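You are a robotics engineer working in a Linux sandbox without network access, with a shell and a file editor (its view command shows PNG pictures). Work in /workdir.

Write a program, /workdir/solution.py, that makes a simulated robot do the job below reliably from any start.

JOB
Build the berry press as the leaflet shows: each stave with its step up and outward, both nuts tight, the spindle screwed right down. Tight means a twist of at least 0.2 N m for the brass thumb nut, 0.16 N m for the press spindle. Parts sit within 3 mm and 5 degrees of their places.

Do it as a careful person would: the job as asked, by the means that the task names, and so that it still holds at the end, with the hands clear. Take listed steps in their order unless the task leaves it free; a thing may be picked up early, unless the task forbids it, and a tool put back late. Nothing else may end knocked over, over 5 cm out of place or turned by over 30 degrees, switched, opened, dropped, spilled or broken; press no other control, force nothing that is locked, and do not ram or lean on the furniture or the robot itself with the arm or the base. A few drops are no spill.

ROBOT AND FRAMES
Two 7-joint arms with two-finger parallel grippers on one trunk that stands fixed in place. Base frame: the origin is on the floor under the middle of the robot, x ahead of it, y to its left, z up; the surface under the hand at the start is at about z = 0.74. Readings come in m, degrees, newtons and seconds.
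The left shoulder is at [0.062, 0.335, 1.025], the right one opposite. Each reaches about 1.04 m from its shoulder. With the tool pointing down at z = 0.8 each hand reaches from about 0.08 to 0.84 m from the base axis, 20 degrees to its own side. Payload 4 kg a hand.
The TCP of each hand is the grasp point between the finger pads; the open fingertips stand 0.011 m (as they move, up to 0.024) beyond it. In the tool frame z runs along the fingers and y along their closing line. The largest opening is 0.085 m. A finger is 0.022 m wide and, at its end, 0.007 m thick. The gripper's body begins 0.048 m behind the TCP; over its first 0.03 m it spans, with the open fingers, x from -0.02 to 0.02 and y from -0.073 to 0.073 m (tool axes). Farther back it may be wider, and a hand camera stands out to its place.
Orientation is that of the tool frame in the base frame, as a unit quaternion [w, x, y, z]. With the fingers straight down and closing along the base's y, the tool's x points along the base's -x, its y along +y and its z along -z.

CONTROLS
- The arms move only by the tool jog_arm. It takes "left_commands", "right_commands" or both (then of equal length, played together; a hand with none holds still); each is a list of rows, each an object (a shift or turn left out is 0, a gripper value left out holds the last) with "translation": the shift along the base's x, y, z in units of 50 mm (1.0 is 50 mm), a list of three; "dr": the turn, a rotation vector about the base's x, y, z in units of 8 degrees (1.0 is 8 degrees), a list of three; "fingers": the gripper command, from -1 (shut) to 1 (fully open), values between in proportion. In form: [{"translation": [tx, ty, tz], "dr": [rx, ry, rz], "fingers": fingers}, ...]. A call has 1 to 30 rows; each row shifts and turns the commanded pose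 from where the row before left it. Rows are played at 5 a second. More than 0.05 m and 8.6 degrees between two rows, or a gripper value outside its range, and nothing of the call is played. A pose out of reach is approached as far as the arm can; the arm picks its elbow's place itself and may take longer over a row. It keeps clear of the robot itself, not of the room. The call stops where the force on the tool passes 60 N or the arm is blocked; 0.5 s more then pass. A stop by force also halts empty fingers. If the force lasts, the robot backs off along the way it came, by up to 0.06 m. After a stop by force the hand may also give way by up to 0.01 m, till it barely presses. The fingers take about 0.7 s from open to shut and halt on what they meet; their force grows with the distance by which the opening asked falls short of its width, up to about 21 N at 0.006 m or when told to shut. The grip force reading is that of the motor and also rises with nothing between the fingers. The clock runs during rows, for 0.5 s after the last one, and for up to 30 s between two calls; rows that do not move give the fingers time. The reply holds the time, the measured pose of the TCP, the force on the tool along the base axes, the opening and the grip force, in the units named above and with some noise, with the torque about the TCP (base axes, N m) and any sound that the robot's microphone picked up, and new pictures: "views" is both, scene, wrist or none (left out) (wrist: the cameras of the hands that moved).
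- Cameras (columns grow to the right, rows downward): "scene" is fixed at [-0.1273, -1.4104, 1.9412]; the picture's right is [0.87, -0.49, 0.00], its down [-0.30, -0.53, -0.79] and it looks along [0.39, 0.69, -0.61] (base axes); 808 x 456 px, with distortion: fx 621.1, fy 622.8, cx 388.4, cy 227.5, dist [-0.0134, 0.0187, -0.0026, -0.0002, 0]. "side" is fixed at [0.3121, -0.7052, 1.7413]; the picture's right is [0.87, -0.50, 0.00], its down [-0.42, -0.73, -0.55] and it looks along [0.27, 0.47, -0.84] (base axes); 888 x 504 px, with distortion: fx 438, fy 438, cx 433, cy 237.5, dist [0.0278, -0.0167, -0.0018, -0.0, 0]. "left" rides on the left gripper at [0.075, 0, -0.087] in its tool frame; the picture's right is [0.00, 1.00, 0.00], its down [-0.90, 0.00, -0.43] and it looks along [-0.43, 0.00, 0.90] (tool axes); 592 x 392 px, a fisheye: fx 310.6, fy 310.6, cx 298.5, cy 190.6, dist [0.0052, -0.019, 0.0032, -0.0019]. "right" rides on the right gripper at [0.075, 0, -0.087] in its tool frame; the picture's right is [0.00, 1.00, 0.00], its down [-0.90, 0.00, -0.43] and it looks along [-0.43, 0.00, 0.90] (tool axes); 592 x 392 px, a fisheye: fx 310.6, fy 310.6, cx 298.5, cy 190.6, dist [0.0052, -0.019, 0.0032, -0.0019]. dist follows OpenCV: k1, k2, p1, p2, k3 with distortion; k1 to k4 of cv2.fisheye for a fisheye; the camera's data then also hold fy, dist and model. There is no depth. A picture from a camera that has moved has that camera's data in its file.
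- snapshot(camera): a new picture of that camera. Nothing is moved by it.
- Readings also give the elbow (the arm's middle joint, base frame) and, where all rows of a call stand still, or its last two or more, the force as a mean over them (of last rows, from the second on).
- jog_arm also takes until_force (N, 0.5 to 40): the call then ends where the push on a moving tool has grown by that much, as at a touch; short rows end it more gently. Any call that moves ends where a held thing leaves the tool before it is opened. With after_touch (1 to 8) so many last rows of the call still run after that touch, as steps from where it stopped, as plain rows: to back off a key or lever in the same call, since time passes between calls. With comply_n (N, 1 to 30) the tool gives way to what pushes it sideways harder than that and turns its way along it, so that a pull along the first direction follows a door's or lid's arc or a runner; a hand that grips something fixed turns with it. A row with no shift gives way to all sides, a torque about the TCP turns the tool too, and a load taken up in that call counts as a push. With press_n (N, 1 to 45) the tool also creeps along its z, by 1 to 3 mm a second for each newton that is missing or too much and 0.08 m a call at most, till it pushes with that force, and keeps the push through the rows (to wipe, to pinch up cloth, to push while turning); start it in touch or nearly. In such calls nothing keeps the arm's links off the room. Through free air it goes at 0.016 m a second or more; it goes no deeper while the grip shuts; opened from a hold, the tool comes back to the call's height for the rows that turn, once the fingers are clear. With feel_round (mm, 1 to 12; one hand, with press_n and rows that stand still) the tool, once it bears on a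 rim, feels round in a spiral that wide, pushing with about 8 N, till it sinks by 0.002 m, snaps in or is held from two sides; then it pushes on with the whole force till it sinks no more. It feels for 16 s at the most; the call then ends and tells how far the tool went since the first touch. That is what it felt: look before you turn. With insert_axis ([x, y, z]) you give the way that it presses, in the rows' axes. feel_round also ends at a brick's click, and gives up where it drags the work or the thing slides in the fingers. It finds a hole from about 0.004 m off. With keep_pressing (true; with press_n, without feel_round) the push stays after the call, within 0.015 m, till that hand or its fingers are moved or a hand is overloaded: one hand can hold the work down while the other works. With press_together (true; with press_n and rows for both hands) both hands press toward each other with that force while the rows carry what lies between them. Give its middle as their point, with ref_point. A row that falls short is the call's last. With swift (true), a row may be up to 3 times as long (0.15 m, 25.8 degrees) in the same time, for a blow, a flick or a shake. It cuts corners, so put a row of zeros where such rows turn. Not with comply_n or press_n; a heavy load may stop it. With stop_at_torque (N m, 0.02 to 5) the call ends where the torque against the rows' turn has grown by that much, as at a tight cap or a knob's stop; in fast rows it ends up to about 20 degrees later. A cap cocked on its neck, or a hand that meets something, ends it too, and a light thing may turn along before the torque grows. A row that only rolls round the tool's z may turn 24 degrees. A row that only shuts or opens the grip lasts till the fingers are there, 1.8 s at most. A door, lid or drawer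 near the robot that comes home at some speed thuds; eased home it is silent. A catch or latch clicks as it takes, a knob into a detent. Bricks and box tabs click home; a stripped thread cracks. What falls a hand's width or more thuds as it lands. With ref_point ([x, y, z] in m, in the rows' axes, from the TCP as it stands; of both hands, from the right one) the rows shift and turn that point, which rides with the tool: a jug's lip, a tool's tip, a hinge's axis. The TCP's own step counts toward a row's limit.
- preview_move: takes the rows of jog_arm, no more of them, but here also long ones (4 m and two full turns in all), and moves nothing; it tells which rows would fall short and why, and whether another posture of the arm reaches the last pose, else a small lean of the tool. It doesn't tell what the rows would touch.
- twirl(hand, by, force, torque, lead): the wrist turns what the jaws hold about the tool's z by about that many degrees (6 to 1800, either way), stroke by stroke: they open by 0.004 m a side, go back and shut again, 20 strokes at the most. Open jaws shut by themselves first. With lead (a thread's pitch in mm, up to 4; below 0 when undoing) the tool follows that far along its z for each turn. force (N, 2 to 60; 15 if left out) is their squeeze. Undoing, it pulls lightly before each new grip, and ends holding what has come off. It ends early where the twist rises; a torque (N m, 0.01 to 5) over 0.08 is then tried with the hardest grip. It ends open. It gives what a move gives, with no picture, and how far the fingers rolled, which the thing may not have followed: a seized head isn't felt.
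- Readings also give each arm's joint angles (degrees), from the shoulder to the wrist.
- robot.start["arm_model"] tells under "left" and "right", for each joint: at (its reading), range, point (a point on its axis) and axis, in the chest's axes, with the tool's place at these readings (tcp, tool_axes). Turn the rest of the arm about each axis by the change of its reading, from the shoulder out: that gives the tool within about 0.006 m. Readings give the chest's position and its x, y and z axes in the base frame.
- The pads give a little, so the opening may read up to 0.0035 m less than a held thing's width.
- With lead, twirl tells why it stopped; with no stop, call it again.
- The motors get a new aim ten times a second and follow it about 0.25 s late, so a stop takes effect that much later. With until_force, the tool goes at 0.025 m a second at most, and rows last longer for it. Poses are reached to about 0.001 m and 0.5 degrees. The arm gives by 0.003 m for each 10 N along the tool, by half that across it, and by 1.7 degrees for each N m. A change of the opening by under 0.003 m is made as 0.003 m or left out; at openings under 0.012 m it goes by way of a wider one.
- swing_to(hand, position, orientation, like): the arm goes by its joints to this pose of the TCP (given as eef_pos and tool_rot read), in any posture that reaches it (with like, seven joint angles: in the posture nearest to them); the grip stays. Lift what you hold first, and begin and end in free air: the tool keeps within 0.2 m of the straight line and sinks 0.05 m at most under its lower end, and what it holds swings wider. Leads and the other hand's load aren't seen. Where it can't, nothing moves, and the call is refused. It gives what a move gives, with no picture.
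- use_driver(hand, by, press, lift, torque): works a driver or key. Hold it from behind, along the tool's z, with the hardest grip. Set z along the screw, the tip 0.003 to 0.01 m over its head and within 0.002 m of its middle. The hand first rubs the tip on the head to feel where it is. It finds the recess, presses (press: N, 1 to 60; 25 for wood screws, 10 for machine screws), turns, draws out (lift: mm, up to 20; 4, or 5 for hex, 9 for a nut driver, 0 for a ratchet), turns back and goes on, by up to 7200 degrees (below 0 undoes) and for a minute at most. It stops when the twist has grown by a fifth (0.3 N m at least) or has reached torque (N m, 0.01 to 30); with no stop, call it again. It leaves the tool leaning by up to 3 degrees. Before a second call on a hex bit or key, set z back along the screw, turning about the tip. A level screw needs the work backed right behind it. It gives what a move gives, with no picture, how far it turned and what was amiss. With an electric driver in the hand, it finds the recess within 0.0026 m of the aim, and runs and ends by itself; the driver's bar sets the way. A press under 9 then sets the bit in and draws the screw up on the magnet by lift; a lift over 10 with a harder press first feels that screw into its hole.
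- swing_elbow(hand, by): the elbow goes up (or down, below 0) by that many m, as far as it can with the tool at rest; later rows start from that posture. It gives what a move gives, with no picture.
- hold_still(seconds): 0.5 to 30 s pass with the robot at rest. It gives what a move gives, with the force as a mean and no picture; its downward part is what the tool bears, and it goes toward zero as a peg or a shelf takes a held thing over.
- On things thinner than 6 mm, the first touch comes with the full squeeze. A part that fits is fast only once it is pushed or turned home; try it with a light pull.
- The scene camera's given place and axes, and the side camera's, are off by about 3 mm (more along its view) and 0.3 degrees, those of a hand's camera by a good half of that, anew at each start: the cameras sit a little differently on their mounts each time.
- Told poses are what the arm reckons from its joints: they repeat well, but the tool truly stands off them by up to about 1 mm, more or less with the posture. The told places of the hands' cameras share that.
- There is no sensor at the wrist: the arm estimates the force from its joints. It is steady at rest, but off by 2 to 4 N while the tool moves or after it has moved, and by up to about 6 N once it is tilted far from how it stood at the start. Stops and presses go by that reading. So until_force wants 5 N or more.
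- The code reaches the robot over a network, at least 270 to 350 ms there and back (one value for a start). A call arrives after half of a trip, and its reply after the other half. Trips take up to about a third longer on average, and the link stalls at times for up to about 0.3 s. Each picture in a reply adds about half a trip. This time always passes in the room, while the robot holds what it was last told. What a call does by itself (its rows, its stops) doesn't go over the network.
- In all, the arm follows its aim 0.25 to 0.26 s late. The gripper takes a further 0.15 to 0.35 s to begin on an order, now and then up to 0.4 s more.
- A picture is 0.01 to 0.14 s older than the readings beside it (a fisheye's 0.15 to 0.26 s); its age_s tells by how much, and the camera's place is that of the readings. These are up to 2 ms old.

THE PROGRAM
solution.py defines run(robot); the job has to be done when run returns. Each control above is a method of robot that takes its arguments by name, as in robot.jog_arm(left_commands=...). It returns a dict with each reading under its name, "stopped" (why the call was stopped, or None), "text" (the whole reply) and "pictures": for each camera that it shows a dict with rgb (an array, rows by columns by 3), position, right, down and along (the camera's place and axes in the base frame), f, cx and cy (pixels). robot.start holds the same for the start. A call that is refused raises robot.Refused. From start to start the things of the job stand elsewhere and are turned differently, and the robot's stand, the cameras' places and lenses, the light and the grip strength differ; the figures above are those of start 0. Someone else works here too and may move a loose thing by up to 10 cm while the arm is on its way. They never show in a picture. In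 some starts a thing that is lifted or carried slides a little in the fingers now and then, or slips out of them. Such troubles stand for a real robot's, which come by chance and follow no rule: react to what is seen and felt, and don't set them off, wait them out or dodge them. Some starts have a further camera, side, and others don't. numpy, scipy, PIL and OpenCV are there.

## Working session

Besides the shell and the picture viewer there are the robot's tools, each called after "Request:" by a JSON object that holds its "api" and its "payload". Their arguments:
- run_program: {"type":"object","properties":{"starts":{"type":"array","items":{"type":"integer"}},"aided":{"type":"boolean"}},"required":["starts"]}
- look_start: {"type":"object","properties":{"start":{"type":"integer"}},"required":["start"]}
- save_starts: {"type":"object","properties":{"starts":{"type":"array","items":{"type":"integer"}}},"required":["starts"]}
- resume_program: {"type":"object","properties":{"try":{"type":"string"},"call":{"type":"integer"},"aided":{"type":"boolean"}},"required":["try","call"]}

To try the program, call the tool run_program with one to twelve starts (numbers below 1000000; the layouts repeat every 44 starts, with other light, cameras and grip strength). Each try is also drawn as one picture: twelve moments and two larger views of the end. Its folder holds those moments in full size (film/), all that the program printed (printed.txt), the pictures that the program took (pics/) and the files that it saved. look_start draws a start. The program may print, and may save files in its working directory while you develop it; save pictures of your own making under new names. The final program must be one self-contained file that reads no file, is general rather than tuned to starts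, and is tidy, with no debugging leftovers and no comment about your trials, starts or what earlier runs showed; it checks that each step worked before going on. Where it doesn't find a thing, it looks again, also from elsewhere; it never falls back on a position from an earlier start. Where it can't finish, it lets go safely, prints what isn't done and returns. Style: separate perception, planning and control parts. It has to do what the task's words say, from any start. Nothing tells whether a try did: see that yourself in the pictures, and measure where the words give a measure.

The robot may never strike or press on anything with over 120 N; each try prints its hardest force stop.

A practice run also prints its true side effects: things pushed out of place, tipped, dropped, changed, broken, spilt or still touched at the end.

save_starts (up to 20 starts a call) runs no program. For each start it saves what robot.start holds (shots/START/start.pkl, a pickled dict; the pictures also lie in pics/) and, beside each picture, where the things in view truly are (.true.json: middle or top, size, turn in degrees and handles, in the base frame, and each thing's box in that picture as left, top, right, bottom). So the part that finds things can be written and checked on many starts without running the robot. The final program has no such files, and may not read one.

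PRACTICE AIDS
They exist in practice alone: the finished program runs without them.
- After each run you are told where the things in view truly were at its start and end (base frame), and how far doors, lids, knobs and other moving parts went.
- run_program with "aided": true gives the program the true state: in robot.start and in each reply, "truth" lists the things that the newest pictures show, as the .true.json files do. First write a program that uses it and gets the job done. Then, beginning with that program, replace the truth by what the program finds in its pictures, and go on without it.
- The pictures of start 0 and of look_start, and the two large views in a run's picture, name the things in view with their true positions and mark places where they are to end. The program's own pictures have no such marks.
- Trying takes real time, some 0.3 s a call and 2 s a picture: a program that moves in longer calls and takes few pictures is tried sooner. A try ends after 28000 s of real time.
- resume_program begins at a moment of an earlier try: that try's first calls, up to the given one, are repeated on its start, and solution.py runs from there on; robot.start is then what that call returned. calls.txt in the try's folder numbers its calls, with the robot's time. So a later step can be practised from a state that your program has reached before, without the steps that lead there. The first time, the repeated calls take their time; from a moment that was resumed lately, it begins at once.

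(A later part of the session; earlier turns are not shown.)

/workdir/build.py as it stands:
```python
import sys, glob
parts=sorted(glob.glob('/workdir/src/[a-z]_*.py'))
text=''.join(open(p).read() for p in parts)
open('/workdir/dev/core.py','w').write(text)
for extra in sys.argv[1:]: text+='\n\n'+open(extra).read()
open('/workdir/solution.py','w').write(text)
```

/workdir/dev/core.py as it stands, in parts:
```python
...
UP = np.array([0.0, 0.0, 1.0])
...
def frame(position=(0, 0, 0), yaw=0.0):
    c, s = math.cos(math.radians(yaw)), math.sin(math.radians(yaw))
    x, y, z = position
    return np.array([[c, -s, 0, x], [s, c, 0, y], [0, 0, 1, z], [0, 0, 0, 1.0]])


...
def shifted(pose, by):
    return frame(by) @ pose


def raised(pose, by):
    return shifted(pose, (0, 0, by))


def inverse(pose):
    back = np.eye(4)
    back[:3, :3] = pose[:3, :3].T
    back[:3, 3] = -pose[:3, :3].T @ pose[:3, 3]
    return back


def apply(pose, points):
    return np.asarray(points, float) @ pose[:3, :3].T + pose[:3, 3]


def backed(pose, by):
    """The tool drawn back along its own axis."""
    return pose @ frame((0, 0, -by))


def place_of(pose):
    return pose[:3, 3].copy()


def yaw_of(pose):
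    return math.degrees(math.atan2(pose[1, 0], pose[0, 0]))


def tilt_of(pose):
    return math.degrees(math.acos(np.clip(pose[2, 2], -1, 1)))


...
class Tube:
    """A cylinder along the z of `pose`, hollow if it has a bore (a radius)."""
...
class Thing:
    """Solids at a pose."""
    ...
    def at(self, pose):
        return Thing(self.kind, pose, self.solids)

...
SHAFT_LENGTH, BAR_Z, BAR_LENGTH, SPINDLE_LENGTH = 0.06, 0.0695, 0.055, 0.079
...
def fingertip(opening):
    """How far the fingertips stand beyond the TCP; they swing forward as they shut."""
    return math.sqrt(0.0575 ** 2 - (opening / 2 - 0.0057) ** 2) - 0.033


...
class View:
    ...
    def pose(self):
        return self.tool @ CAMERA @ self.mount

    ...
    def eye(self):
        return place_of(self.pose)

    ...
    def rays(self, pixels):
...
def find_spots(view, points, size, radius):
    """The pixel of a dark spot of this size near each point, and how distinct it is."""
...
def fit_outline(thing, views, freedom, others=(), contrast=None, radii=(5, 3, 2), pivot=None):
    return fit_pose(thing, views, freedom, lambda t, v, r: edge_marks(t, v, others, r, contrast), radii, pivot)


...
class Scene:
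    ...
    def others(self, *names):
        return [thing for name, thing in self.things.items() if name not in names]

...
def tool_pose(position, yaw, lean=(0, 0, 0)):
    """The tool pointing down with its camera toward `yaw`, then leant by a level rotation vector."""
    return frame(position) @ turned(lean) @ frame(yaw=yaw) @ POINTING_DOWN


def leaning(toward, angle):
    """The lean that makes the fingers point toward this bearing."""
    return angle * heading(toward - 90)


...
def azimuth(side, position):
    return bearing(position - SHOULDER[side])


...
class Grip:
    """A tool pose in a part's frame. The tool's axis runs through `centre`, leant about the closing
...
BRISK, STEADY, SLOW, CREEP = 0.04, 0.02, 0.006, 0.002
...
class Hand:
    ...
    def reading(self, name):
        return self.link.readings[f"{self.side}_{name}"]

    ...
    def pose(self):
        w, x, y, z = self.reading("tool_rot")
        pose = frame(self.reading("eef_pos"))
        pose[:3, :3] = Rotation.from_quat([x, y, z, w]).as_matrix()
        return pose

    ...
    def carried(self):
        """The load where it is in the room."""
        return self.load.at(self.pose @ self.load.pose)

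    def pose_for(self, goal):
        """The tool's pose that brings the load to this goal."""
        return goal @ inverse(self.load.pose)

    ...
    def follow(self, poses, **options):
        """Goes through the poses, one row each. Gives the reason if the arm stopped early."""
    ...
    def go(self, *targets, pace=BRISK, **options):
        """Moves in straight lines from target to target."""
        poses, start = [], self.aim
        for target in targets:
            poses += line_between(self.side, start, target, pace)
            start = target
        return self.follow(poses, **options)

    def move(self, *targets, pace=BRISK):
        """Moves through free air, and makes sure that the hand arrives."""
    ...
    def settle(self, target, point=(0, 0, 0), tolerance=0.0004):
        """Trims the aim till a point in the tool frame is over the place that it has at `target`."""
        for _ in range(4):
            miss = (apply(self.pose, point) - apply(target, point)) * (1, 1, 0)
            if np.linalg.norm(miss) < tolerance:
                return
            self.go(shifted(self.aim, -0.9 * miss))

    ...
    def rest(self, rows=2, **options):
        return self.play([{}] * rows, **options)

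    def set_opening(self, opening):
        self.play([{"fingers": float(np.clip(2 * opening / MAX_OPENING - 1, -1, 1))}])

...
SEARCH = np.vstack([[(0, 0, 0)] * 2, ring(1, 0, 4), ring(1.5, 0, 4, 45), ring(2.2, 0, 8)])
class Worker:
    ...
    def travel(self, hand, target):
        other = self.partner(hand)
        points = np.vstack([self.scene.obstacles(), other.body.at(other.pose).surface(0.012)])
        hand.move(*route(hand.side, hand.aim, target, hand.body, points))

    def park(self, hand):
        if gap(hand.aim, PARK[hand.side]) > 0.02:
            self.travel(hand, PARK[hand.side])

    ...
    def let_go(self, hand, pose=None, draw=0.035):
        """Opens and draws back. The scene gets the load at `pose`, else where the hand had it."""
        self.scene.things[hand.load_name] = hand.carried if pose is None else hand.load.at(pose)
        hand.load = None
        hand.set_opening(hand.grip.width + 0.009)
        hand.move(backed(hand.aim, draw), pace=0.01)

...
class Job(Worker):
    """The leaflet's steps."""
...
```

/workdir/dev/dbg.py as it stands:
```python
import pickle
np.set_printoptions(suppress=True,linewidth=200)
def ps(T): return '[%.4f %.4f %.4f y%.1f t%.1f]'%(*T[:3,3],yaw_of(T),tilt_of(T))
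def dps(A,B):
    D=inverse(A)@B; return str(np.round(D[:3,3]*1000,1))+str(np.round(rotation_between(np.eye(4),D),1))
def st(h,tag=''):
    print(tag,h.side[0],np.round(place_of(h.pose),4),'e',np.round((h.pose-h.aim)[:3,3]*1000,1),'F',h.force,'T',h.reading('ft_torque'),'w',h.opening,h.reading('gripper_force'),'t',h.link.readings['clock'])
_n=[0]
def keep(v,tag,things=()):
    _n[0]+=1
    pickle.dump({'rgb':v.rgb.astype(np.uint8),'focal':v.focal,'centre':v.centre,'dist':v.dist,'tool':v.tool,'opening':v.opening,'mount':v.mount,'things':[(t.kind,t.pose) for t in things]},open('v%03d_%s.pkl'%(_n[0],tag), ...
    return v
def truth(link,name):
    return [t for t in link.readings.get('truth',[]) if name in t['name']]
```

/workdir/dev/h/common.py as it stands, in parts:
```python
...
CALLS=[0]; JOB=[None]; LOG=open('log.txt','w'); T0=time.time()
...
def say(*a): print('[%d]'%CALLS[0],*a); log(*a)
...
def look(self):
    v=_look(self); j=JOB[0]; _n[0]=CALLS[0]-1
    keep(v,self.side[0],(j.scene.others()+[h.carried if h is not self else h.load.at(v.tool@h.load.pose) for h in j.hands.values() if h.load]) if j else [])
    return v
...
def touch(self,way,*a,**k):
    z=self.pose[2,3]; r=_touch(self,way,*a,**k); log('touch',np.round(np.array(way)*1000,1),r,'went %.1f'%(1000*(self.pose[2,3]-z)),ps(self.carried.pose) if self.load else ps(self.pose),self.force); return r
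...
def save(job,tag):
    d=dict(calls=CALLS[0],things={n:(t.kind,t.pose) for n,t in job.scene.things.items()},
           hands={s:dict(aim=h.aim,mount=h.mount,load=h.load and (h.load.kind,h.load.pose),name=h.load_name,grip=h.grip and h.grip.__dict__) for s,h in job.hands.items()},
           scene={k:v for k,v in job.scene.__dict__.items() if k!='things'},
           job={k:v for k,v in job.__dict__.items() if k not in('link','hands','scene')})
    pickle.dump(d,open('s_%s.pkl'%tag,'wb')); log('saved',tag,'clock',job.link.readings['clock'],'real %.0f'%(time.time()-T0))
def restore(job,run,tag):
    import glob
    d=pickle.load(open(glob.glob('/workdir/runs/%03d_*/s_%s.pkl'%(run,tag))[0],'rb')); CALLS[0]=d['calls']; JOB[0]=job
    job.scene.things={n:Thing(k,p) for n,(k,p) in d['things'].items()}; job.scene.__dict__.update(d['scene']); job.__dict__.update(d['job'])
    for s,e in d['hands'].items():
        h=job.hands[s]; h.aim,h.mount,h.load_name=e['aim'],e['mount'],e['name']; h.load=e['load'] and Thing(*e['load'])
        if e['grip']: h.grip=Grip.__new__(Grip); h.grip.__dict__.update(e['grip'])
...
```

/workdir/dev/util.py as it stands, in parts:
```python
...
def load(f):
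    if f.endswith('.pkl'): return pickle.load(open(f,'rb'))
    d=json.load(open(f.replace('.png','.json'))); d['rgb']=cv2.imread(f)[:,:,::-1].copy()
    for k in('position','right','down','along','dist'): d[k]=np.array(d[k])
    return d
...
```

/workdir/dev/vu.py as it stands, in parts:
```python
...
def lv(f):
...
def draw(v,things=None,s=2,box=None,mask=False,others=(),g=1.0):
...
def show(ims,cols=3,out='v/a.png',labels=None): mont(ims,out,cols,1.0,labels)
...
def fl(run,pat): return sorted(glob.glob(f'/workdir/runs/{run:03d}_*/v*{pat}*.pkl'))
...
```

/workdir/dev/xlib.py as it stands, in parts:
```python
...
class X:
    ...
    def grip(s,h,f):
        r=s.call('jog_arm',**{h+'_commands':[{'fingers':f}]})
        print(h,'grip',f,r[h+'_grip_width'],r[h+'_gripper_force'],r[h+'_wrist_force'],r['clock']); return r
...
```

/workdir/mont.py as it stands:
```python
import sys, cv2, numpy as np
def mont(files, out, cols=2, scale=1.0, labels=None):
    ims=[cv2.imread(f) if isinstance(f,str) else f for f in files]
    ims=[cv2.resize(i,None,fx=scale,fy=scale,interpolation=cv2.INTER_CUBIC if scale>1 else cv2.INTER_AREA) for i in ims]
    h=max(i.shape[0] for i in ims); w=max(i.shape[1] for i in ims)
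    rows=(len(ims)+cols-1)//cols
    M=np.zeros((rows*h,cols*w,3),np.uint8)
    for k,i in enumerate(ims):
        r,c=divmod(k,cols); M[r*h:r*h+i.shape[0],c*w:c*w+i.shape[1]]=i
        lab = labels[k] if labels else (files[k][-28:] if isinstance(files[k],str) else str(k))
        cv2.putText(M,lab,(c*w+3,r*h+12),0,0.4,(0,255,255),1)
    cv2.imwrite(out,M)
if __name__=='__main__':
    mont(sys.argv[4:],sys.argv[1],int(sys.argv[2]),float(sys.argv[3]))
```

View /workdir/v/a.png

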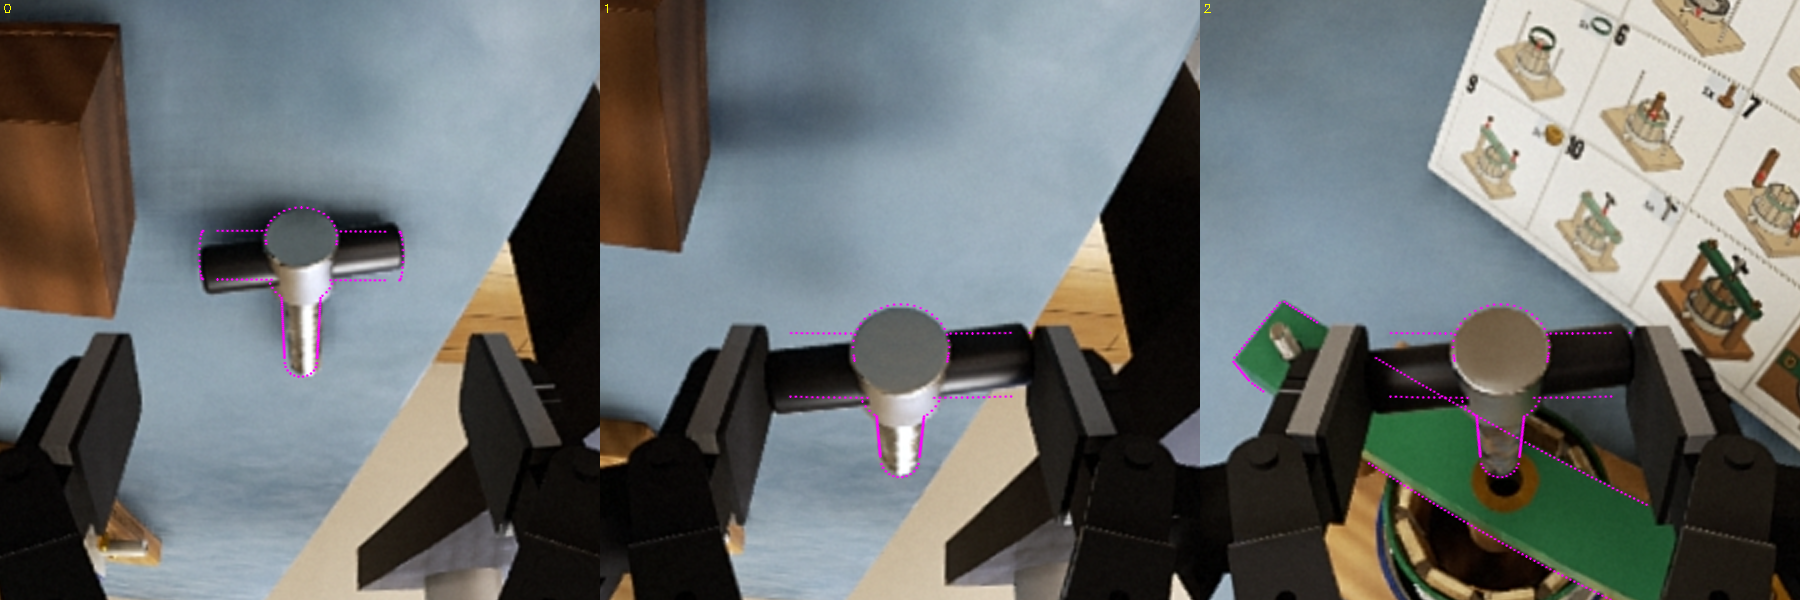

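```bash
cd /workdir; grep saved runs/029_start5/log.txt; cat >> dev/h/common.py <<'EOF'
def spfit(job,hands,guess,free=(0.001,0.001,0.005,2,2,8)):
    vs=[h.look() for h in hands]
    f=fit_outline(Thing('spindle',guess),vs,free,job.scene.others('spindle'),None,(10,6,4,3,2)); say('spindle',ps(f.pose),'%.2f'%f.support); return f.pose
EOF
cat > dev/h/p17.py <<'EOF'
def run(robot):
    job=Job(robot); restore(job,29,'spover')
    L,R=job.hands['left'],job.hands['right']; S=job.scene
    base=S['base']
    goal=frame(apply(base.pose,(0,0,0.174)),yaw_of(R.carried.pose))
    # side camera
    L.set_opening(0.085)
    job.travel(L,tool_pose((0.5,0.17,0.99),60,leaning(-90,35)))
    v=L.look(); vr=R.look()
    f=fit_outline(R.carried.at(R.carried.pose@frame(yaw=6)),[v,vr],(0.002,0.002,0.002,2,2,8),[],None,(10,6,4,3,2)); say(dps(R.carried.pose,f.pose),f.support)
    hover=raised(R.pose_for(goal),0.005); R.move(hover); R.settle(hover,place_of(R.load.pose))
    R.touch(-0.025*UP,6); st(R,'down'); say(dps(goal,R.carried.pose)); L.look(); R.look()
    save(job,'spin')
    job.let_go(R); L.look(); R.look(); st(R)
    save(job,'sploose')
EOF
python3 build.py dev/dbg.py dev/h/common.py dev/h/p17.py
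```

```text
[487] saved spover clock 1134.1 real 12
```

Request:
{"api": "resume_program", "payload": {"try": "029_start5", "call": 487}}

```text
start 5: the program ran to its end; ended at 1158 s after 16 calls; force stops 0; side effects: none; picture: runs/030_start5/film.png
truly, at the start (base frame, m): press base middle [0.576, 0.033, 0.836], turned -92.0 degrees; juice pan middle [0.543, 0.297, 0.755], turned -95.0 degrees; basket stave middle [0.564, -0.144, 0.792], turned -96.0 degrees; basket stave middle [0.559, -0.186, 0.792], turned -96.0 degrees; basket stave middle [0.555, -0.228, 0.792], turned -96.0 degrees; basket stave middle [0.55, -0.269, 0.792], turned -96.0 degrees; basket stave middle [0.546, -0.311, 0.792], turned -96.0 degrees; basket stave middle [0.616, -0.15, 0.792], turned -96.0 degrees; basket stave middle [0.611, -0.192, 0.792], turned -96.0 degrees; basket stave middle [0.607, -0.233, 0.792], turned -96.0 degrees; basket stave middle [0.602, -0.275, 0.792], turned -96.0 degrees; basket stave middle [0.597, -0.317, 0.792], turned -96.0 degrees; green hoop middle [0.598, 0.473, 0.748], turned 63.0 degrees; press stamp middle [0.378, 0.372, 0.788], turned -66.0 degrees; press post middle [0.424, 0.212, 0.802], turned -5.0 degrees; press post middle [0.414, 0.455, 0.802], turned 87.0 degrees
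truly, at the end (base frame, m): press base middle [0.51, 0.037, 0.836], turned -81.0 degrees; juice pan middle [0.494, 0.036, 0.783], turned -80.0 degrees; basket stave middle [0.531, 0.0, 0.819], turned 28.0 degrees; basket stave middle [0.55, 0.019, 0.819], turned 64.0 degrees; basket stave middle [0.553, 0.047, 0.819], turned 100.0 degrees; basket stave middle [0.541, 0.07, 0.819], turned 136.0 degrees; basket stave middle [0.516, 0.082, 0.819], turned 172.0 degrees; basket stave middle [0.489, 0.078, 0.819], turned -152.0 degrees; basket stave middle [0.471, 0.058, 0.819], turned -116.0 degrees; basket stave middle [0.467, 0.032, 0.819], turned -80.0 degrees; basket stave middle [0.48, 0.008, 0.819], turned -43.0 degrees; basket stave middle [0.504, -0.005, 0.819], turned -8.0 degrees; green hoop middle [0.511, 0.04, 0.855], turned 14.0 degrees; press stamp middle [0.51, 0.04, 0.838], turned -85.0 degrees; press post middle [0.495, 0.137, 0.83], turned 0.0 degrees; press post middle [0.525, -0.062, 0.83], turned 5.0 degrees
[491] [ 1.   0.3 -0.5][-0.2 -1.2  7. ] 0.6666666666666666
down r [0.4985 0.027  0.9924] e [0.4 0.9 0. ] F [1.2 2.9 4.7] T [-0.65, 0.62, -0.16] w 0.0567 41.8 t 1149.6
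[497] [ 0.6 -0.2 -0.4][0.1 0.2 0.5]
 r [0.4739 0.0078 1.0097] e [-0.6  0.8 -0.2] F [1.2 2.8 1. ] T [-0.33, 0.45, 0.02] w 0.0635 0.0 t 1158.1
```

```bash
cd /workdir/dev; grep saved ../runs/030_start5/log.txt; cat > t.py <<'EOF'
from vu import *
vs=[lv(f) for f in fl(30,'')]
c=np.array([0.51,0.037,0.95])
ims=[draw(v,[t for t in v.things if t.kind in('spindle',)],s=2.5,box=(c,110,100)) for v in vs]
show([ims[i] for i in (0,2,4,1,3,5)],3)
EOF
python3 t.py
```

```text
[499] saved spin clock 1152.2 real 21
[503] saved sploose clock 1158.1 real 24
```

View /workdir/v/a.png

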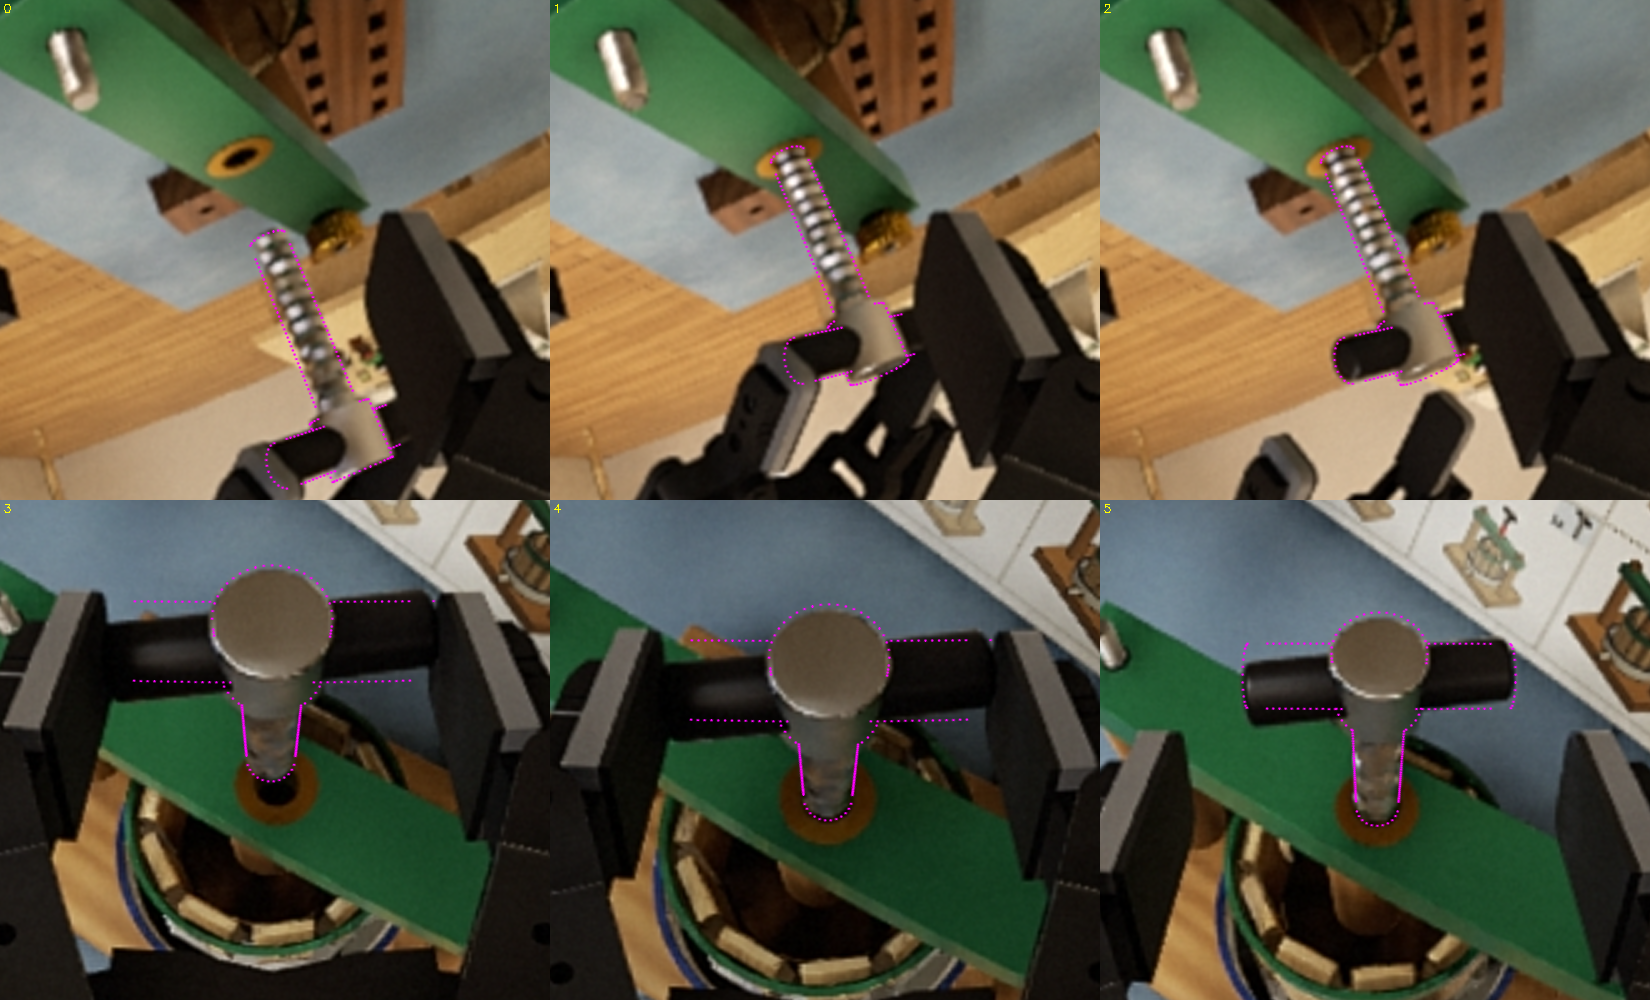

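```bash
cd /workdir; cat > dev/h/p18.py <<'EOF'
def run(robot):
    job=Job(robot); restore(job,30,'spin')
    L,R=job.hands['left'],job.hands['right']; S=job.scene
    base=S['base']
    goal=frame(apply(base.pose,(0,0,0.174)),yaw_of(R.carried.pose))
    R.move(raised(R.aim,0.008),pace=SLOW)
    v=L.look(); vr=R.look()
    f=fit_outline(R.carried.at(R.carried.pose@frame(yaw=6)),[v,vr],(0.002,0.002,0.002,2,2,8),[],None,(6,4,3,2)); say(dps(R.carried.pose,f.pose),f.support)
    R.load.pose=inverse(R.pose)@f.pose
    goal=frame(apply(base.pose,(0,0,0.174)),yaw_of(R.carried.pose))
    for off in SEARCH[1:10]:
        hover=raised(R.pose_for(shifted(goal,off*0.0008)),0.003); R.move(hover); R.settle(hover,place_of(R.load.pose),0.0003)
        R.touch(-0.02*UP,6); say(off[:2],dps(goal,R.carried.pose),R.force)
        if R.carried.pose[2,3]<goal[2,3]-0.003: break
        R.move(raised(R.aim,0.005),pace=SLOW)
    L.look(); R.look()
    save(job,'spin')
EOF
python3 build.py dev/dbg.py dev/h/common.py dev/h/p18.py
```

```text
(no output)
```

Request:
{"api": "resume_program", "payload": {"try": "030_start5", "call": 499}}

```text
start 5: the program crashed; ended at 1189 s after 30 calls; force stops 0; side effects: bp spindle is still touched; picture: runs/031_start5/film.png
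truly, at the start (base frame, m): press base middle [0.576, 0.033, 0.836], turned -92.0 degrees; juice pan middle [0.543, 0.297, 0.755], turned -95.0 degrees; basket stave middle [0.564, -0.144, 0.792], turned -96.0 degrees; basket stave middle [0.559, -0.186, 0.792], turned -96.0 degrees; basket stave middle [0.555, -0.228, 0.792], turned -96.0 degrees; basket stave middle [0.55, -0.269, 0.792], turned -96.0 degrees; basket stave middle [0.546, -0.311, 0.792], turned -96.0 degrees; basket stave middle [0.616, -0.15, 0.792], turned -96.0 degrees; basket stave middle [0.611, -0.192, 0.792], turned -96.0 degrees; basket stave middle [0.607, -0.233, 0.792], turned -96.0 degrees; basket stave middle [0.602, -0.275, 0.792], turned -96.0 degrees; basket stave middle [0.597, -0.317, 0.792], turned -96.0 degrees; green hoop middle [0.598, 0.473, 0.748], turned 63.0 degrees; press stamp middle [0.378, 0.372, 0.788], turned -66.0 degrees; press post middle [0.424, 0.212, 0.802], turned -5.0 degrees; press post middle [0.414, 0.455, 0.802], turned 87.0 degrees
truly, at the end (base frame, m): press base middle [0.51, 0.037, 0.836], turned -81.0 degrees; juice pan middle [0.494, 0.036, 0.783], turned -80.0 degrees; basket stave middle [0.531, 0.0, 0.82], turned 28.0 degrees; basket stave middle [0.549, 0.019, 0.82], turned 64.0 degrees; basket stave middle [0.553, 0.046, 0.82], turned 100.0 degrees; basket stave middle [0.541, 0.07, 0.82], turned 136.0 degrees; basket stave middle [0.516, 0.082, 0.82], turned 172.0 degrees; basket stave middle [0.489, 0.078, 0.82], turned -152.0 degrees; basket stave middle [0.471, 0.058, 0.82], turned -116.0 degrees; basket stave middle [0.467, 0.032, 0.82], turned -80.0 degrees; basket stave middle [0.479, 0.007, 0.82], turned -44.0 degrees;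 basket stave middle [0.504, -0.005, 0.82], turned -8.0 degrees; green hoop middle [0.51, 0.04, 0.855], turned 14.0 degrees; press stamp middle [0.51, 0.04, 0.838], turned -85.0 degrees; press post middle [0.495, 0.137, 0.83], turned 0.0 degrees; press post middle [0.525, -0.062, 0.83], turned 5.0 degrees
[502] [ 1.1  0.3 -1.6][ 0.3 -1.1  7.3] 0.6861538461538461
[506] [0. 0.] [-0.  -0.2 -2. ][0.4 0.1 0.6] [0.1 2.4 2.4]
[513] [1. 0.] [-0.2 -0.6 -1.6][0.  0.2 0.2] [1.8 4.4 1.6]
[520] [0. 1.] [-0.1 -0.6 -1.3][-0.  -0.2  0. ] [1.6 1.1 1.9]
[527] [-1.  0.] [-0.9 -0.6 -1.2][0.2 0.2 0.2] [-1.2 -1.9  1.8]
Traceback (most recent call last):
  File "solution.py", line 1252, in run
    R.move(raised(R.aim,0.005),pace=SLOW)
    ~~~~~~^^^^^^^^^^^^^^^^^^^^^^^^^^^^^^^
  File "solution.py", line 974, in move
    raise Trouble(f"the {self.side} hand falls short of its aim")
<run_path>.Trouble: the right hand falls short of its aim
```

```bash
cd /workdir; cat runs/031_start5/log.txt; tail -12 runs/031_start5/calls.txt | cut -c1-250
```

```text
[502] fit spindle [ 1.1  0.2 -1.6][ 0.2 -1.2  1.3] 0.69 325
[502] [ 1.1  0.3 -1.6][ 0.3 -1.1  7.3] 0.6861538461538461
[506] touch [ -0.  -0. -20.] True went -5.2 [0.5101 0.0369 0.9120 y47.3 t0.4] [0.1 2.4 2.4]
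[506] [0. 0.] [-0.  -0.2 -2. ][0.4 0.1 0.6] [0.1 2.4 2.4]
[513] touch [ -0.  -0. -20.] True went -4.8 [0.5102 0.0365 0.9124 y46.9 t0.2] [1.8 4.4 1.6]
[513] [1. 0.] [-0.2 -0.6 -1.6][0.  0.2 0.2] [1.8 4.4 1.6]
[520] touch [ -0.  -0. -20.] True went -4.9 [0.5104 0.0365 0.9127 y46.7 t0.2] [1.6 1.1 1.9]
[520] [0. 1.] [-0.1 -0.6 -1.3][-0.  -0.2  0. ] [1.6 1.1 1.9]
[527] touch [ -0.  -0. -20.] True went -4.0 [0.5098 0.0359 0.9128 y46.9 t0.3] [-1.2 -1.9  1.8]
[527] [-1.  0.] [-0.9 -0.6 -1.2][0.2 0.2 0.2] [-1.2 -1.9  1.8]
518 1175.8 s jog_arm
519 1176.9 s jog_arm
520 1178.8 s jog_arm
521 1179.9 s jog_arm
522 1180.9 s jog_arm
523 1181.9 s jog_arm
524 1183.0 s jog_arm
525 1184.0 s jog_arm
526 1185.0 s jog_arm
527 1186.8 s jog_arm
528 1187.8 s jog_arm
529 1188.8 s jog_arm
```

```bash
cd /workdir; cat > dev/h/p19.py <<'EOF'
def run(robot):
    job=Job(robot); restore(job,30,'spin'); CALLS[0]=527
    L,R=job.hands['left'],job.hands['right']; S=job.scene
    R.aim=R.pose; st(R); L.look()
    for k in range(6):
        R.go(raised(R.aim,0.001)); R.rest(3); st(R)
    L.look(); R.look()
    say(R.reading('joint angles'))
EOF
python3 build.py dev/dbg.py dev/h/common.py dev/h/p19.py
```

```text
(no output)
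```

Request:
{"api": "resume_program", "payload": {"try": "031_start5", "call": 527}}

```text
start 5: the program ran to its end; ended at 1206 s after 15 calls; force stops 0; side effects: bp spindle is still touched; picture: runs/032_start5/film.png
truly, at the start (base frame, m): press base middle [0.576, 0.033, 0.836], turned -92.0 degrees; juice pan middle [0.543, 0.297, 0.755], turned -95.0 degrees; basket stave middle [0.564, -0.144, 0.792], turned -96.0 degrees; basket stave middle [0.559, -0.186, 0.792], turned -96.0 degrees; basket stave middle [0.555, -0.228, 0.792], turned -96.0 degrees; basket stave middle [0.55, -0.269, 0.792], turned -96.0 degrees; basket stave middle [0.546, -0.311, 0.792], turned -96.0 degrees; basket stave middle [0.616, -0.15, 0.792], turned -96.0 degrees; basket stave middle [0.611, -0.192, 0.792], turned -96.0 degrees; basket stave middle [0.607, -0.233, 0.792], turned -96.0 degrees; basket stave middle [0.602, -0.275, 0.792], turned -96.0 degrees; basket stave middle [0.597, -0.317, 0.792], turned -96.0 degrees; green hoop middle [0.598, 0.473, 0.748], turned 63.0 degrees; press stamp middle [0.378, 0.372, 0.788], turned -66.0 degrees; press post middle [0.424, 0.212, 0.802], turned -5.0 degrees; press post middle [0.414, 0.455, 0.802], turned 87.0 degrees
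truly, at the end (base frame, m): press base middle [0.51, 0.037, 0.836], turned -81.0 degrees; juice pan middle [0.494, 0.036, 0.783], turned -80.0 degrees; basket stave middle [0.531, 0.0, 0.819], turned 28.0 degrees; basket stave middle [0.549, 0.019, 0.819], turned 64.0 degrees; basket stave middle [0.553, 0.047, 0.819], turned 100.0 degrees; basket stave middle [0.541, 0.07, 0.819], turned 136.0 degrees; basket stave middle [0.516, 0.082, 0.819], turned 172.0 degrees; basket stave middle [0.489, 0.078, 0.819], turned -152.0 degrees; basket stave middle [0.471, 0.058, 0.819], turned -116.0 degrees; basket stave middle [0.467, 0.032, 0.819], turned -80.0 degrees; basket stave middle [0.48, 0.008, 0.819], turned -44.0 degrees; basket stave middle [0.504, -0.005, 0.819], turned -8.0 degrees; green hoop middle [0.511, 0.04, 0.855], turned 14.0 degrees; press stamp middle [0.51, 0.04, 0.838], turned -85.0 degrees; press post middle [0.495, 0.137, 0.83], turned 0.0 degrees; press post middle [0.525, -0.062, 0.83], turned 5.0 degrees
 r [0.498  0.0262 0.9938] e [0. 0. 0.] F [-1.2 -1.9  1.8] T [-0.19, 0.1, -0.01] w 0.0564 40.2 t 1186.8
 r [0.4979 0.0263 0.9939] e [-0.1  0.1 -0.9] F [-0.4 -2.7  0.1] T [-0.12, 0.12, -0.02] w 0.0564 40.1 t 1190.7
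 r [0.4979 0.0263 0.9939] e [-0.1  0.1 -1.9] F [-0.1 -2.5 -1.4] T [-0.14, 0.17, 0.0] w 0.0564 39.8 t 1193.3
 r [0.4979 0.0263 0.9939] e [-0.1  0.1 -2.9] F [ 0.3 -2.3 -2.9] T [-0.13, 0.19, -0.01] w 0.0564 40.5 t 1195.8
 r [0.4979 0.0263 0.9939] e [-0.1  0.1 -3.9] F [ 0.3 -1.  -6.1] T [-0.17, 0.2, -0.04] w 0.0564 39.5 t 1198.3
 r [0.4979 0.0264 0.994 ] e [-0.1  0.2 -4.8] F [ 0.9 -2.1 -7.2] T [-0.18, 0.22, 0.01] w 0.0564 39.8 t 1200.8
 r [0.4978 0.0263 0.994 ] e [-0.2  0.1 -5.8] F [ 1.1 -0.5 -8.7] T [-0.19, 0.25, 0.0] w 0.0564 40.3 t 1203.4
[542] [18.4, 20.8, -25.1, 128.4, -14.6, -26.4, 19.3]
```

```bash
cd /workdir/dev; cat > t.py <<'EOF'
from vu import *
A=[lv(f) for f in fl(30,'')]; B=[lv(f) for f in fl(31,'')]; C=[lv(f) for f in fl(32,'')]
def tri(vs,p,size):
    A=np.zeros((3,3)); b=np.zeros(3)
    for v in vs:
        u,_=find_spots(v,np.array([p]),size,5); d=v.rays(u)[0]; M=np.eye(3)-np.outer(d,d); A+=M; b+=M@v.eye
    return np.linalg.solve(A,b)
bush=Thing('bush',frame((0.510,0.037,0.913)),[Tube(0.0125,(0,0.001),'b',bore=0.00625)])
for vs in (A[:2],A[:1],A[1:2],B[:2]):
    sp=[t for t in vs[0].things if t.kind=='spindle']
    f=fit_outline(bush,vs,(0.002,0.002,0.001 if len(vs)>1 else 0,0,0,0),sp,None,(4,3,2)); print('bush',ps(f.pose),f.support)
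ims=[]
for vs in (A[0:2],A[2:4],A[4:6],B[:2],C[1:]):
    sp=[t for t in vs[0].things if t.kind=='spindle'][0]
    sp=sp.at(frame(place_of(sp.pose),46))
    f=fit_outline(sp,vs,(0.002,0.002,0.002,2,2,8),[],None,(6,4,3,2)); print('sp',ps(f.pose),np.round(f.pose[:2,2]*57.3,1),round(f.support,2))
    ims+=[draw(v,[sp.at(f.pose),bush],s=5,box=(place_of(f.pose),30,30)) for v in vs]
show(ims[0::2]+ims[1::2],5)
EOF
python3 t.py
```

```text
bush [0.5108 0.0376 0.9137 y0.0 t0.0] 0.7698412698412699
bush [0.5106 0.0358 0.9130 y0.0 t0.0] 0.6417910447761194
bush [0.5109 0.0377 0.9130 y0.0 t0.0] 0.8813559322033898
bush [0.5109 0.0370 0.9136 y0.0 t0.0] 0.6611570247933884
sp [0.5094 0.0385 0.9448 y46.1 t0.9] [-0.7 -0.6] 0.67
sp [0.5114 0.0382 0.9125 y46.4 t1.4] [-0.8 -1.1] 0.72
sp [0.5114 0.0385 0.9122 y46.5 t1.5] [-0.6 -1.4] 0.73
sp [0.5100 0.0384 0.9201 y46.7 t1.1] [-0.5 -1. ] 0.69
sp [0.5102 0.0367 0.9125 y43.8 t0.1] [-0.1  0.1] 0.7
```

View /workdir/v/a.png

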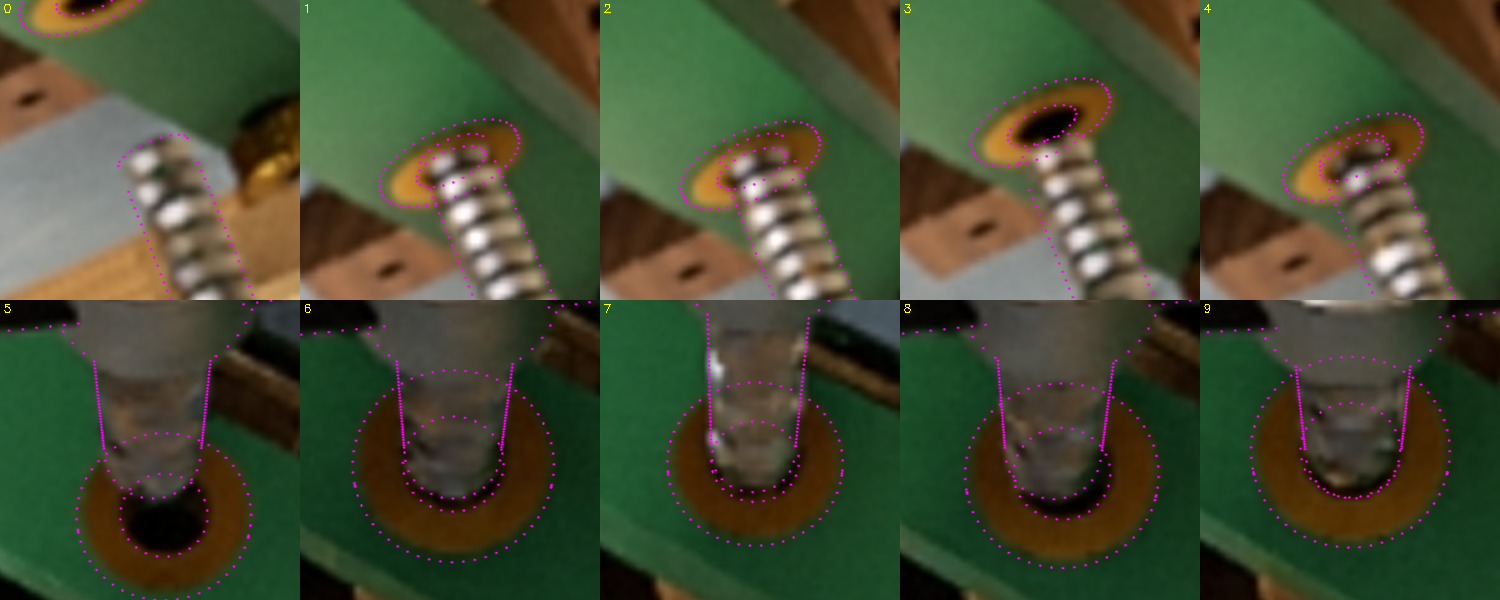

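```bash
cd /workdir; cat > dev/h/p20.py <<'EOF'
def run(robot):
    job=Job(robot); restore(job,30,'spin')
    L,R=job.hands['left'],job.hands['right']; S=job.scene
    C=np.array([0.5102,0.0367,0.914])
    R.move(raised(R.aim,0.008),pace=SLOW)
    def refit():
        vs=[L.look(),R.look()]
        f=fit_outline(R.carried,vs,(0.002,0.002,0.002,2,2,8),[],None,(6,4,3,2)); return f.pose
    R.load.pose=R.load.pose@frame(yaw=7)
    R.load.pose=inverse(R.pose)@refit(); yaw=46
    def pull():
        z=R.pose[2,3]; R.go(raised(R.aim,0.007),pace=CREEP); R.rest(2); dz=R.pose[2,3]-z
        if dz<0.003: R.go(raised(R.aim,-0.007),pace=SLOW)
        return dz<0.003
    def turn(a):
        M=frame(C)@frame(yaw=a/3)@frame(-C); p=[M@R.aim]; p.append(M@p[-1]); p.append(M@p[-1]); R.follow(p)
    for off in ((0,0),(1.2,0),(0,1.2),(-1.2,0),(0,-1.2),(2,0),(-2,0)):
        goal=frame(C+np.array([*off,0])*0.001,yaw)
        hover=raised(R.pose_for(goal),0.003); R.move(hover); R.settle(hover,place_of(R.load.pose),0.0003)
        R.touch(-0.012*UP,6); P=refit(); f=R.force; a=pull(); b=None
        if not a:
            R.touch(-0.012*UP,6); turn(-15); b=pull()
        say(off,np.round((place_of(P)-C)*1000,1),'tilt %.1f yaw %.1f'%(tilt_of(P),yaw_of(P)),f,a,b)
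        if a or b:
            turn(15); 
            if b: turn(15)
            if pull():
                turn(15); say('more',pull())
        R.go(raised(R.aim,0.003)); R.load.pose=inverse(R.pose)@refit()
EOF
python3 build.py dev/dbg.py dev/h/common.py dev/h/p20.py
```

```text
(no output)
```

Request:
{"api": "resume_program", "payload": {"try": "030_start5", "call": 499}}

```text
start 5: the program ran to its end; ended at 1351 s after 139 calls; force stops 0; side effects: none; picture: runs/033_start5/film.png
truly, at the start (base frame, m): press base middle [0.576, 0.033, 0.836], turned -92.0 degrees; juice pan middle [0.543, 0.297, 0.755], turned -95.0 degrees; basket stave middle [0.564, -0.144, 0.792], turned -96.0 degrees; basket stave middle [0.559, -0.186, 0.792], turned -96.0 degrees; basket stave middle [0.555, -0.228, 0.792], turned -96.0 degrees; basket stave middle [0.55, -0.269, 0.792], turned -96.0 degrees; basket stave middle [0.546, -0.311, 0.792], turned -96.0 degrees; basket stave middle [0.616, -0.15, 0.792], turned -96.0 degrees; basket stave middle [0.611, -0.192, 0.792], turned -96.0 degrees; basket stave middle [0.607, -0.233, 0.792], turned -96.0 degrees; basket stave middle [0.602, -0.275, 0.792], turned -96.0 degrees; basket stave middle [0.597, -0.317, 0.792], turned -96.0 degrees; green hoop middle [0.598, 0.473, 0.748], turned 63.0 degrees; press stamp middle [0.378, 0.372, 0.788], turned -66.0 degrees; press post middle [0.424, 0.212, 0.802], turned -5.0 degrees; press post middle [0.414, 0.455, 0.802], turned 87.0 degrees
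truly, at the end (base frame, m): press base middle [0.51, 0.037, 0.836], turned -81.0 degrees; juice pan middle [0.494, 0.036, 0.783], turned -80.0 degrees; basket stave middle [0.531, 0.0, 0.819], turned 28.0 degrees; basket stave middle [0.549, 0.019, 0.819], turned 64.0 degrees; basket stave middle [0.553, 0.047, 0.819], turned 100.0 degrees; basket stave middle [0.542, 0.071, 0.82], turned 136.0 degrees; basket stave middle [0.516, 0.082, 0.819], turned 172.0 degrees; basket stave middle [0.489, 0.078, 0.819], turned -152.0 degrees; basket stave middle [0.471, 0.058, 0.819], turned -116.0 degrees; basket stave middle [0.467, 0.032, 0.819], turned -80.0 degrees; basket stave middle [0.48, 0.008, 0.819], turned -44.0 degrees; basket stave middle [0.504, -0.004, 0.819], turned -8.0 degrees; green hoop middle [0.51, 0.04, 0.855], turned 14.0 degrees; press stamp middle [0.51, 0.04, 0.838], turned -85.0 degrees; press post middle [0.495, 0.137, 0.83], turned 0.0 degrees; press post middle [0.525, -0.061, 0.83], turned 5.0 degrees
[517] (0, 0) [ 0.9  0.2 -1.4] tilt 0.7 yaw 45.7 [0.8 1.3 1.3] False True
[539] (1.2, 0) [ 0.6  1.1 -1.8] tilt 1.0 yaw 46.1 [-3.7  2.8  2.5] False True
[559] (0, 1.2) [ 1.4  1.3 -1.7] tilt 1.2 yaw 46.1 [-0.8 -0.6  2.1] False True
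[580] (-1.2, 0) [ 1.2  1.  -1.5] tilt 1.0 yaw 45.5 [1.9 2.  3.5] False True
[601] (0, -1.2) [3.2 1.9 0.3] tilt 4.0 yaw 46.5 [-0.9  3.2  0.9] False False
[618] (2, 0) [3.9 1.1 0. ] tilt 1.5 yaw 46.2 [-0.5  1.6  1.4] False False
[635] (-2, 0) [ 0.3  1.3 -1.8] tilt 1.3 yaw 46.3 [1.5 0.9 2.7] False False
```

```bash
cd /workdir
cat > dev/h/p21.py <<'EOF'
def run(robot):
    job=Job(robot); restore(job,30,'spin'); CALLS[0]=527
    L,R=job.hands['left'],job.hands['right']; S=job.scene
    R.aim=R.pose; C=np.array([0.5102,0.0367,0.9125])
    job.let_go(R,frame(C,44)); sp=S['spindle']
    job.park(L); R.set_opening(0.07)
    az=azimuth('right',C); say(az)
    def at(yaw,z): return backed(tool_pose((C[0],C[1],z+BAR_Z),yaw),fingertip(BAR_LENGTH)-0.009)
    z=C[2]; yaw=44
    job.travel(R,raised(at(yaw,z),0.04)); R.move(at(yaw,z),pace=SLOW); R.settle(at(yaw,z))
    def meas():
        v=R.look(); f=fit_outline(sp.at(frame((C[0],C[1],z),yaw)),[v],(0.0003,0.0003,0.003,0,0,4),[],None,(6,4,3,2)); say('z %.1f yaw %.1f s %.2f'%(1000*(f.pose[2,3]-0.914),yaw_of(f.pose),f.support)); return f.pose[2,3]
    z=meas(); lead=0.004
    for k in range(4):
        R.set_opening(0); end=az-90; n=int(np.ceil((yaw-end)/20)); a0=R.aim
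        poses=[frame(C)@frame((0,0,-lead*(yaw-end)*t/360),-(yaw-end)*t)@frame(-C)@a0 for t in np.arange(1,n+1)/n]
        s=R.follow(poses,stop_at_torque=0.15); st(R,s); z-=lead*(yaw-end)/360
        if s: break
        R.set_opening(0.07); yaw=end; z=meas(); yaw=end+180
        a0=R.aim; R.follow([frame(C)@frame(yaw=180*t)@frame(-C)@a0 for t in np.arange(1,9)/8]); R.move(at(yaw,z))
    job.z=z; job.yaw=yaw
    save(job,'screw')
EOF
python3 build.py dev/dbg.py dev/h/common.py dev/h/p21.py
```

```text
(no output)
```

Request:
{"api": "resume_program", "payload": {"try": "031_start5", "call": 527}}

```text
start 5: the program ran to its end; ended at 1219 s after 17 calls; force stops 0; side effects: bp spindle is still touched; picture: runs/034_start5/film.png
truly, at the start (base frame, m): press base middle [0.576, 0.033, 0.836], turned -92.0 degrees; juice pan middle [0.543, 0.297, 0.755], turned -95.0 degrees; basket stave middle [0.564, -0.144, 0.792], turned -96.0 degrees; basket stave middle [0.559, -0.186, 0.792], turned -96.0 degrees; basket stave middle [0.555, -0.228, 0.792], turned -96.0 degrees; basket stave middle [0.55, -0.269, 0.792], turned -96.0 degrees; basket stave middle [0.546, -0.311, 0.792], turned -96.0 degrees; basket stave middle [0.616, -0.15, 0.792], turned -96.0 degrees; basket stave middle [0.611, -0.192, 0.792], turned -96.0 degrees; basket stave middle [0.607, -0.233, 0.792], turned -96.0 degrees; basket stave middle [0.602, -0.275, 0.792], turned -96.0 degrees; basket stave middle [0.597, -0.317, 0.792], turned -96.0 degrees; green hoop middle [0.598, 0.473, 0.748], turned 63.0 degrees; press stamp middle [0.378, 0.372, 0.788], turned -66.0 degrees; press post middle [0.424, 0.212, 0.802], turned -5.0 degrees; press post middle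 [0.414, 0.455, 0.802], turned 87.0 degrees
truly, at the end (base frame, m): press base middle [0.51, 0.037, 0.836], turned -81.0 degrees; juice pan middle [0.494, 0.036, 0.783], turned -80.0 degrees; basket stave middle [0.531, 0.0, 0.819], turned 28.0 degrees; basket stave middle [0.549, 0.019, 0.819], turned 64.0 degrees; basket stave middle [0.553, 0.047, 0.819], turned 100.0 degrees; basket stave middle [0.541, 0.07, 0.819], turned 136.0 degrees; basket stave middle [0.516, 0.082, 0.819], turned 172.0 degrees; basket stave middle [0.489, 0.078, 0.819], turned -152.0 degrees; basket stave middle [0.471, 0.058, 0.819], turned -116.0 degrees; basket stave middle [0.467, 0.032, 0.819], turned -80.0 degrees; basket stave middle [0.48, 0.007, 0.819], turned -44.0 degrees; basket stave middle [0.504, -0.005, 0.819], turned -8.0 degrees; green hoop middle [0.511, 0.04, 0.855], turned 14.0 degrees; press stamp middle [0.51, 0.04, 0.838], turned -85.0 degrees; press post middle [0.495, 0.137, 0.83], turned 0.0 degrees; press post middle [0.525, -0.062, 0.83], turned 5.0 degrees
[531] 39.1637416766425
[536] z -1.8 yaw 43.9 s 0.86
None r [0.5103 0.0366 0.9913] e [ 1.4  0.7 -0.9] F [ 5.6 -1.   0.8] T [0.27, 0.28, 0.04] w 0.0561 42.6 t 1207.7
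[540] z -3.9 yaw -51.6 s 0.83
stopped in row 3 (right hand): the torque grew by the amount asked; the commanded pose is now the measured one r [0.5106 0.0381 0.9894] e [0. 0. 0.] F [1.3 0.3 0.7] T [-0.09, 0.2, 0.01] w 0.0561 42.1 t 1219.3
```

```bash
cd /workdir; cat > dev/h/p22.py <<'EOF'
def run(robot):
    job=Job(robot); restore(job,34,'screw')
    L,R=job.hands['left'],job.hands['right']; S=job.scene
    R.aim=R.pose; C=np.array([0.5102,0.0367,0.9125]); sp=S['spindle']
    az=azimuth('right',C); yaw=yaw_of(R.pose); z=job.z+0.002
    def at(yaw,z): return backed(tool_pose((C[0],C[1],z+BAR_Z),yaw),fingertip(BAR_LENGTH)-0.009)
    def meas():
        v=R.look(); f=fit_outline(sp.at(frame((C[0],C[1],z),yaw)),[v],(0.0003,0.0003,0.003,0,0,4),[],None,(6,4,3,2)); say('z %.1f yaw %.1f s %.2f'%(1000*(f.pose[2,3]-0.914),yaw_of(f.pose),f.support)); return f.pose[2,3]
    R.set_opening(0.07); z=0.914-0.005; z=meas(); lead=0.005
    R.move(at(yaw,z)); R.settle(at(yaw,z))
    for k in range(12):
        if z-0.887<0.004: break
        R.set_opening(0); end=az-90; n=int(np.ceil((yaw-end)/20)); a0=R.aim
        poses=[a0@frame((0,0,lead*(yaw-end)*t/360),(yaw-end)*t) for t in np.arange(1,n+1)/n]
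        s=R.follow(poses,stop_at_torque=0.45); st(R,s); z-=lead*(yaw-end)/360
        if s: break
        R.set_opening(0.07); yaw=end; z=meas(); yaw=end+180
        a0=R.aim; dz=R.pose[2,3]-at(yaw,z)[2,3]; R.follow([a0@frame((0,0,dz*t),-180*t) for t in np.arange(1,9)/8]); R.settle(at(yaw,z),tolerance=0.0006)
    job.z=z; job.yaw=yaw
    save(job,'screw')
EOF
python3 build.py dev/dbg.py dev/h/common.py dev/h/p22.py; grep saved runs/034_start5/log.txt
```

```text
[544] saved screw clock 1219.3 real 17
```

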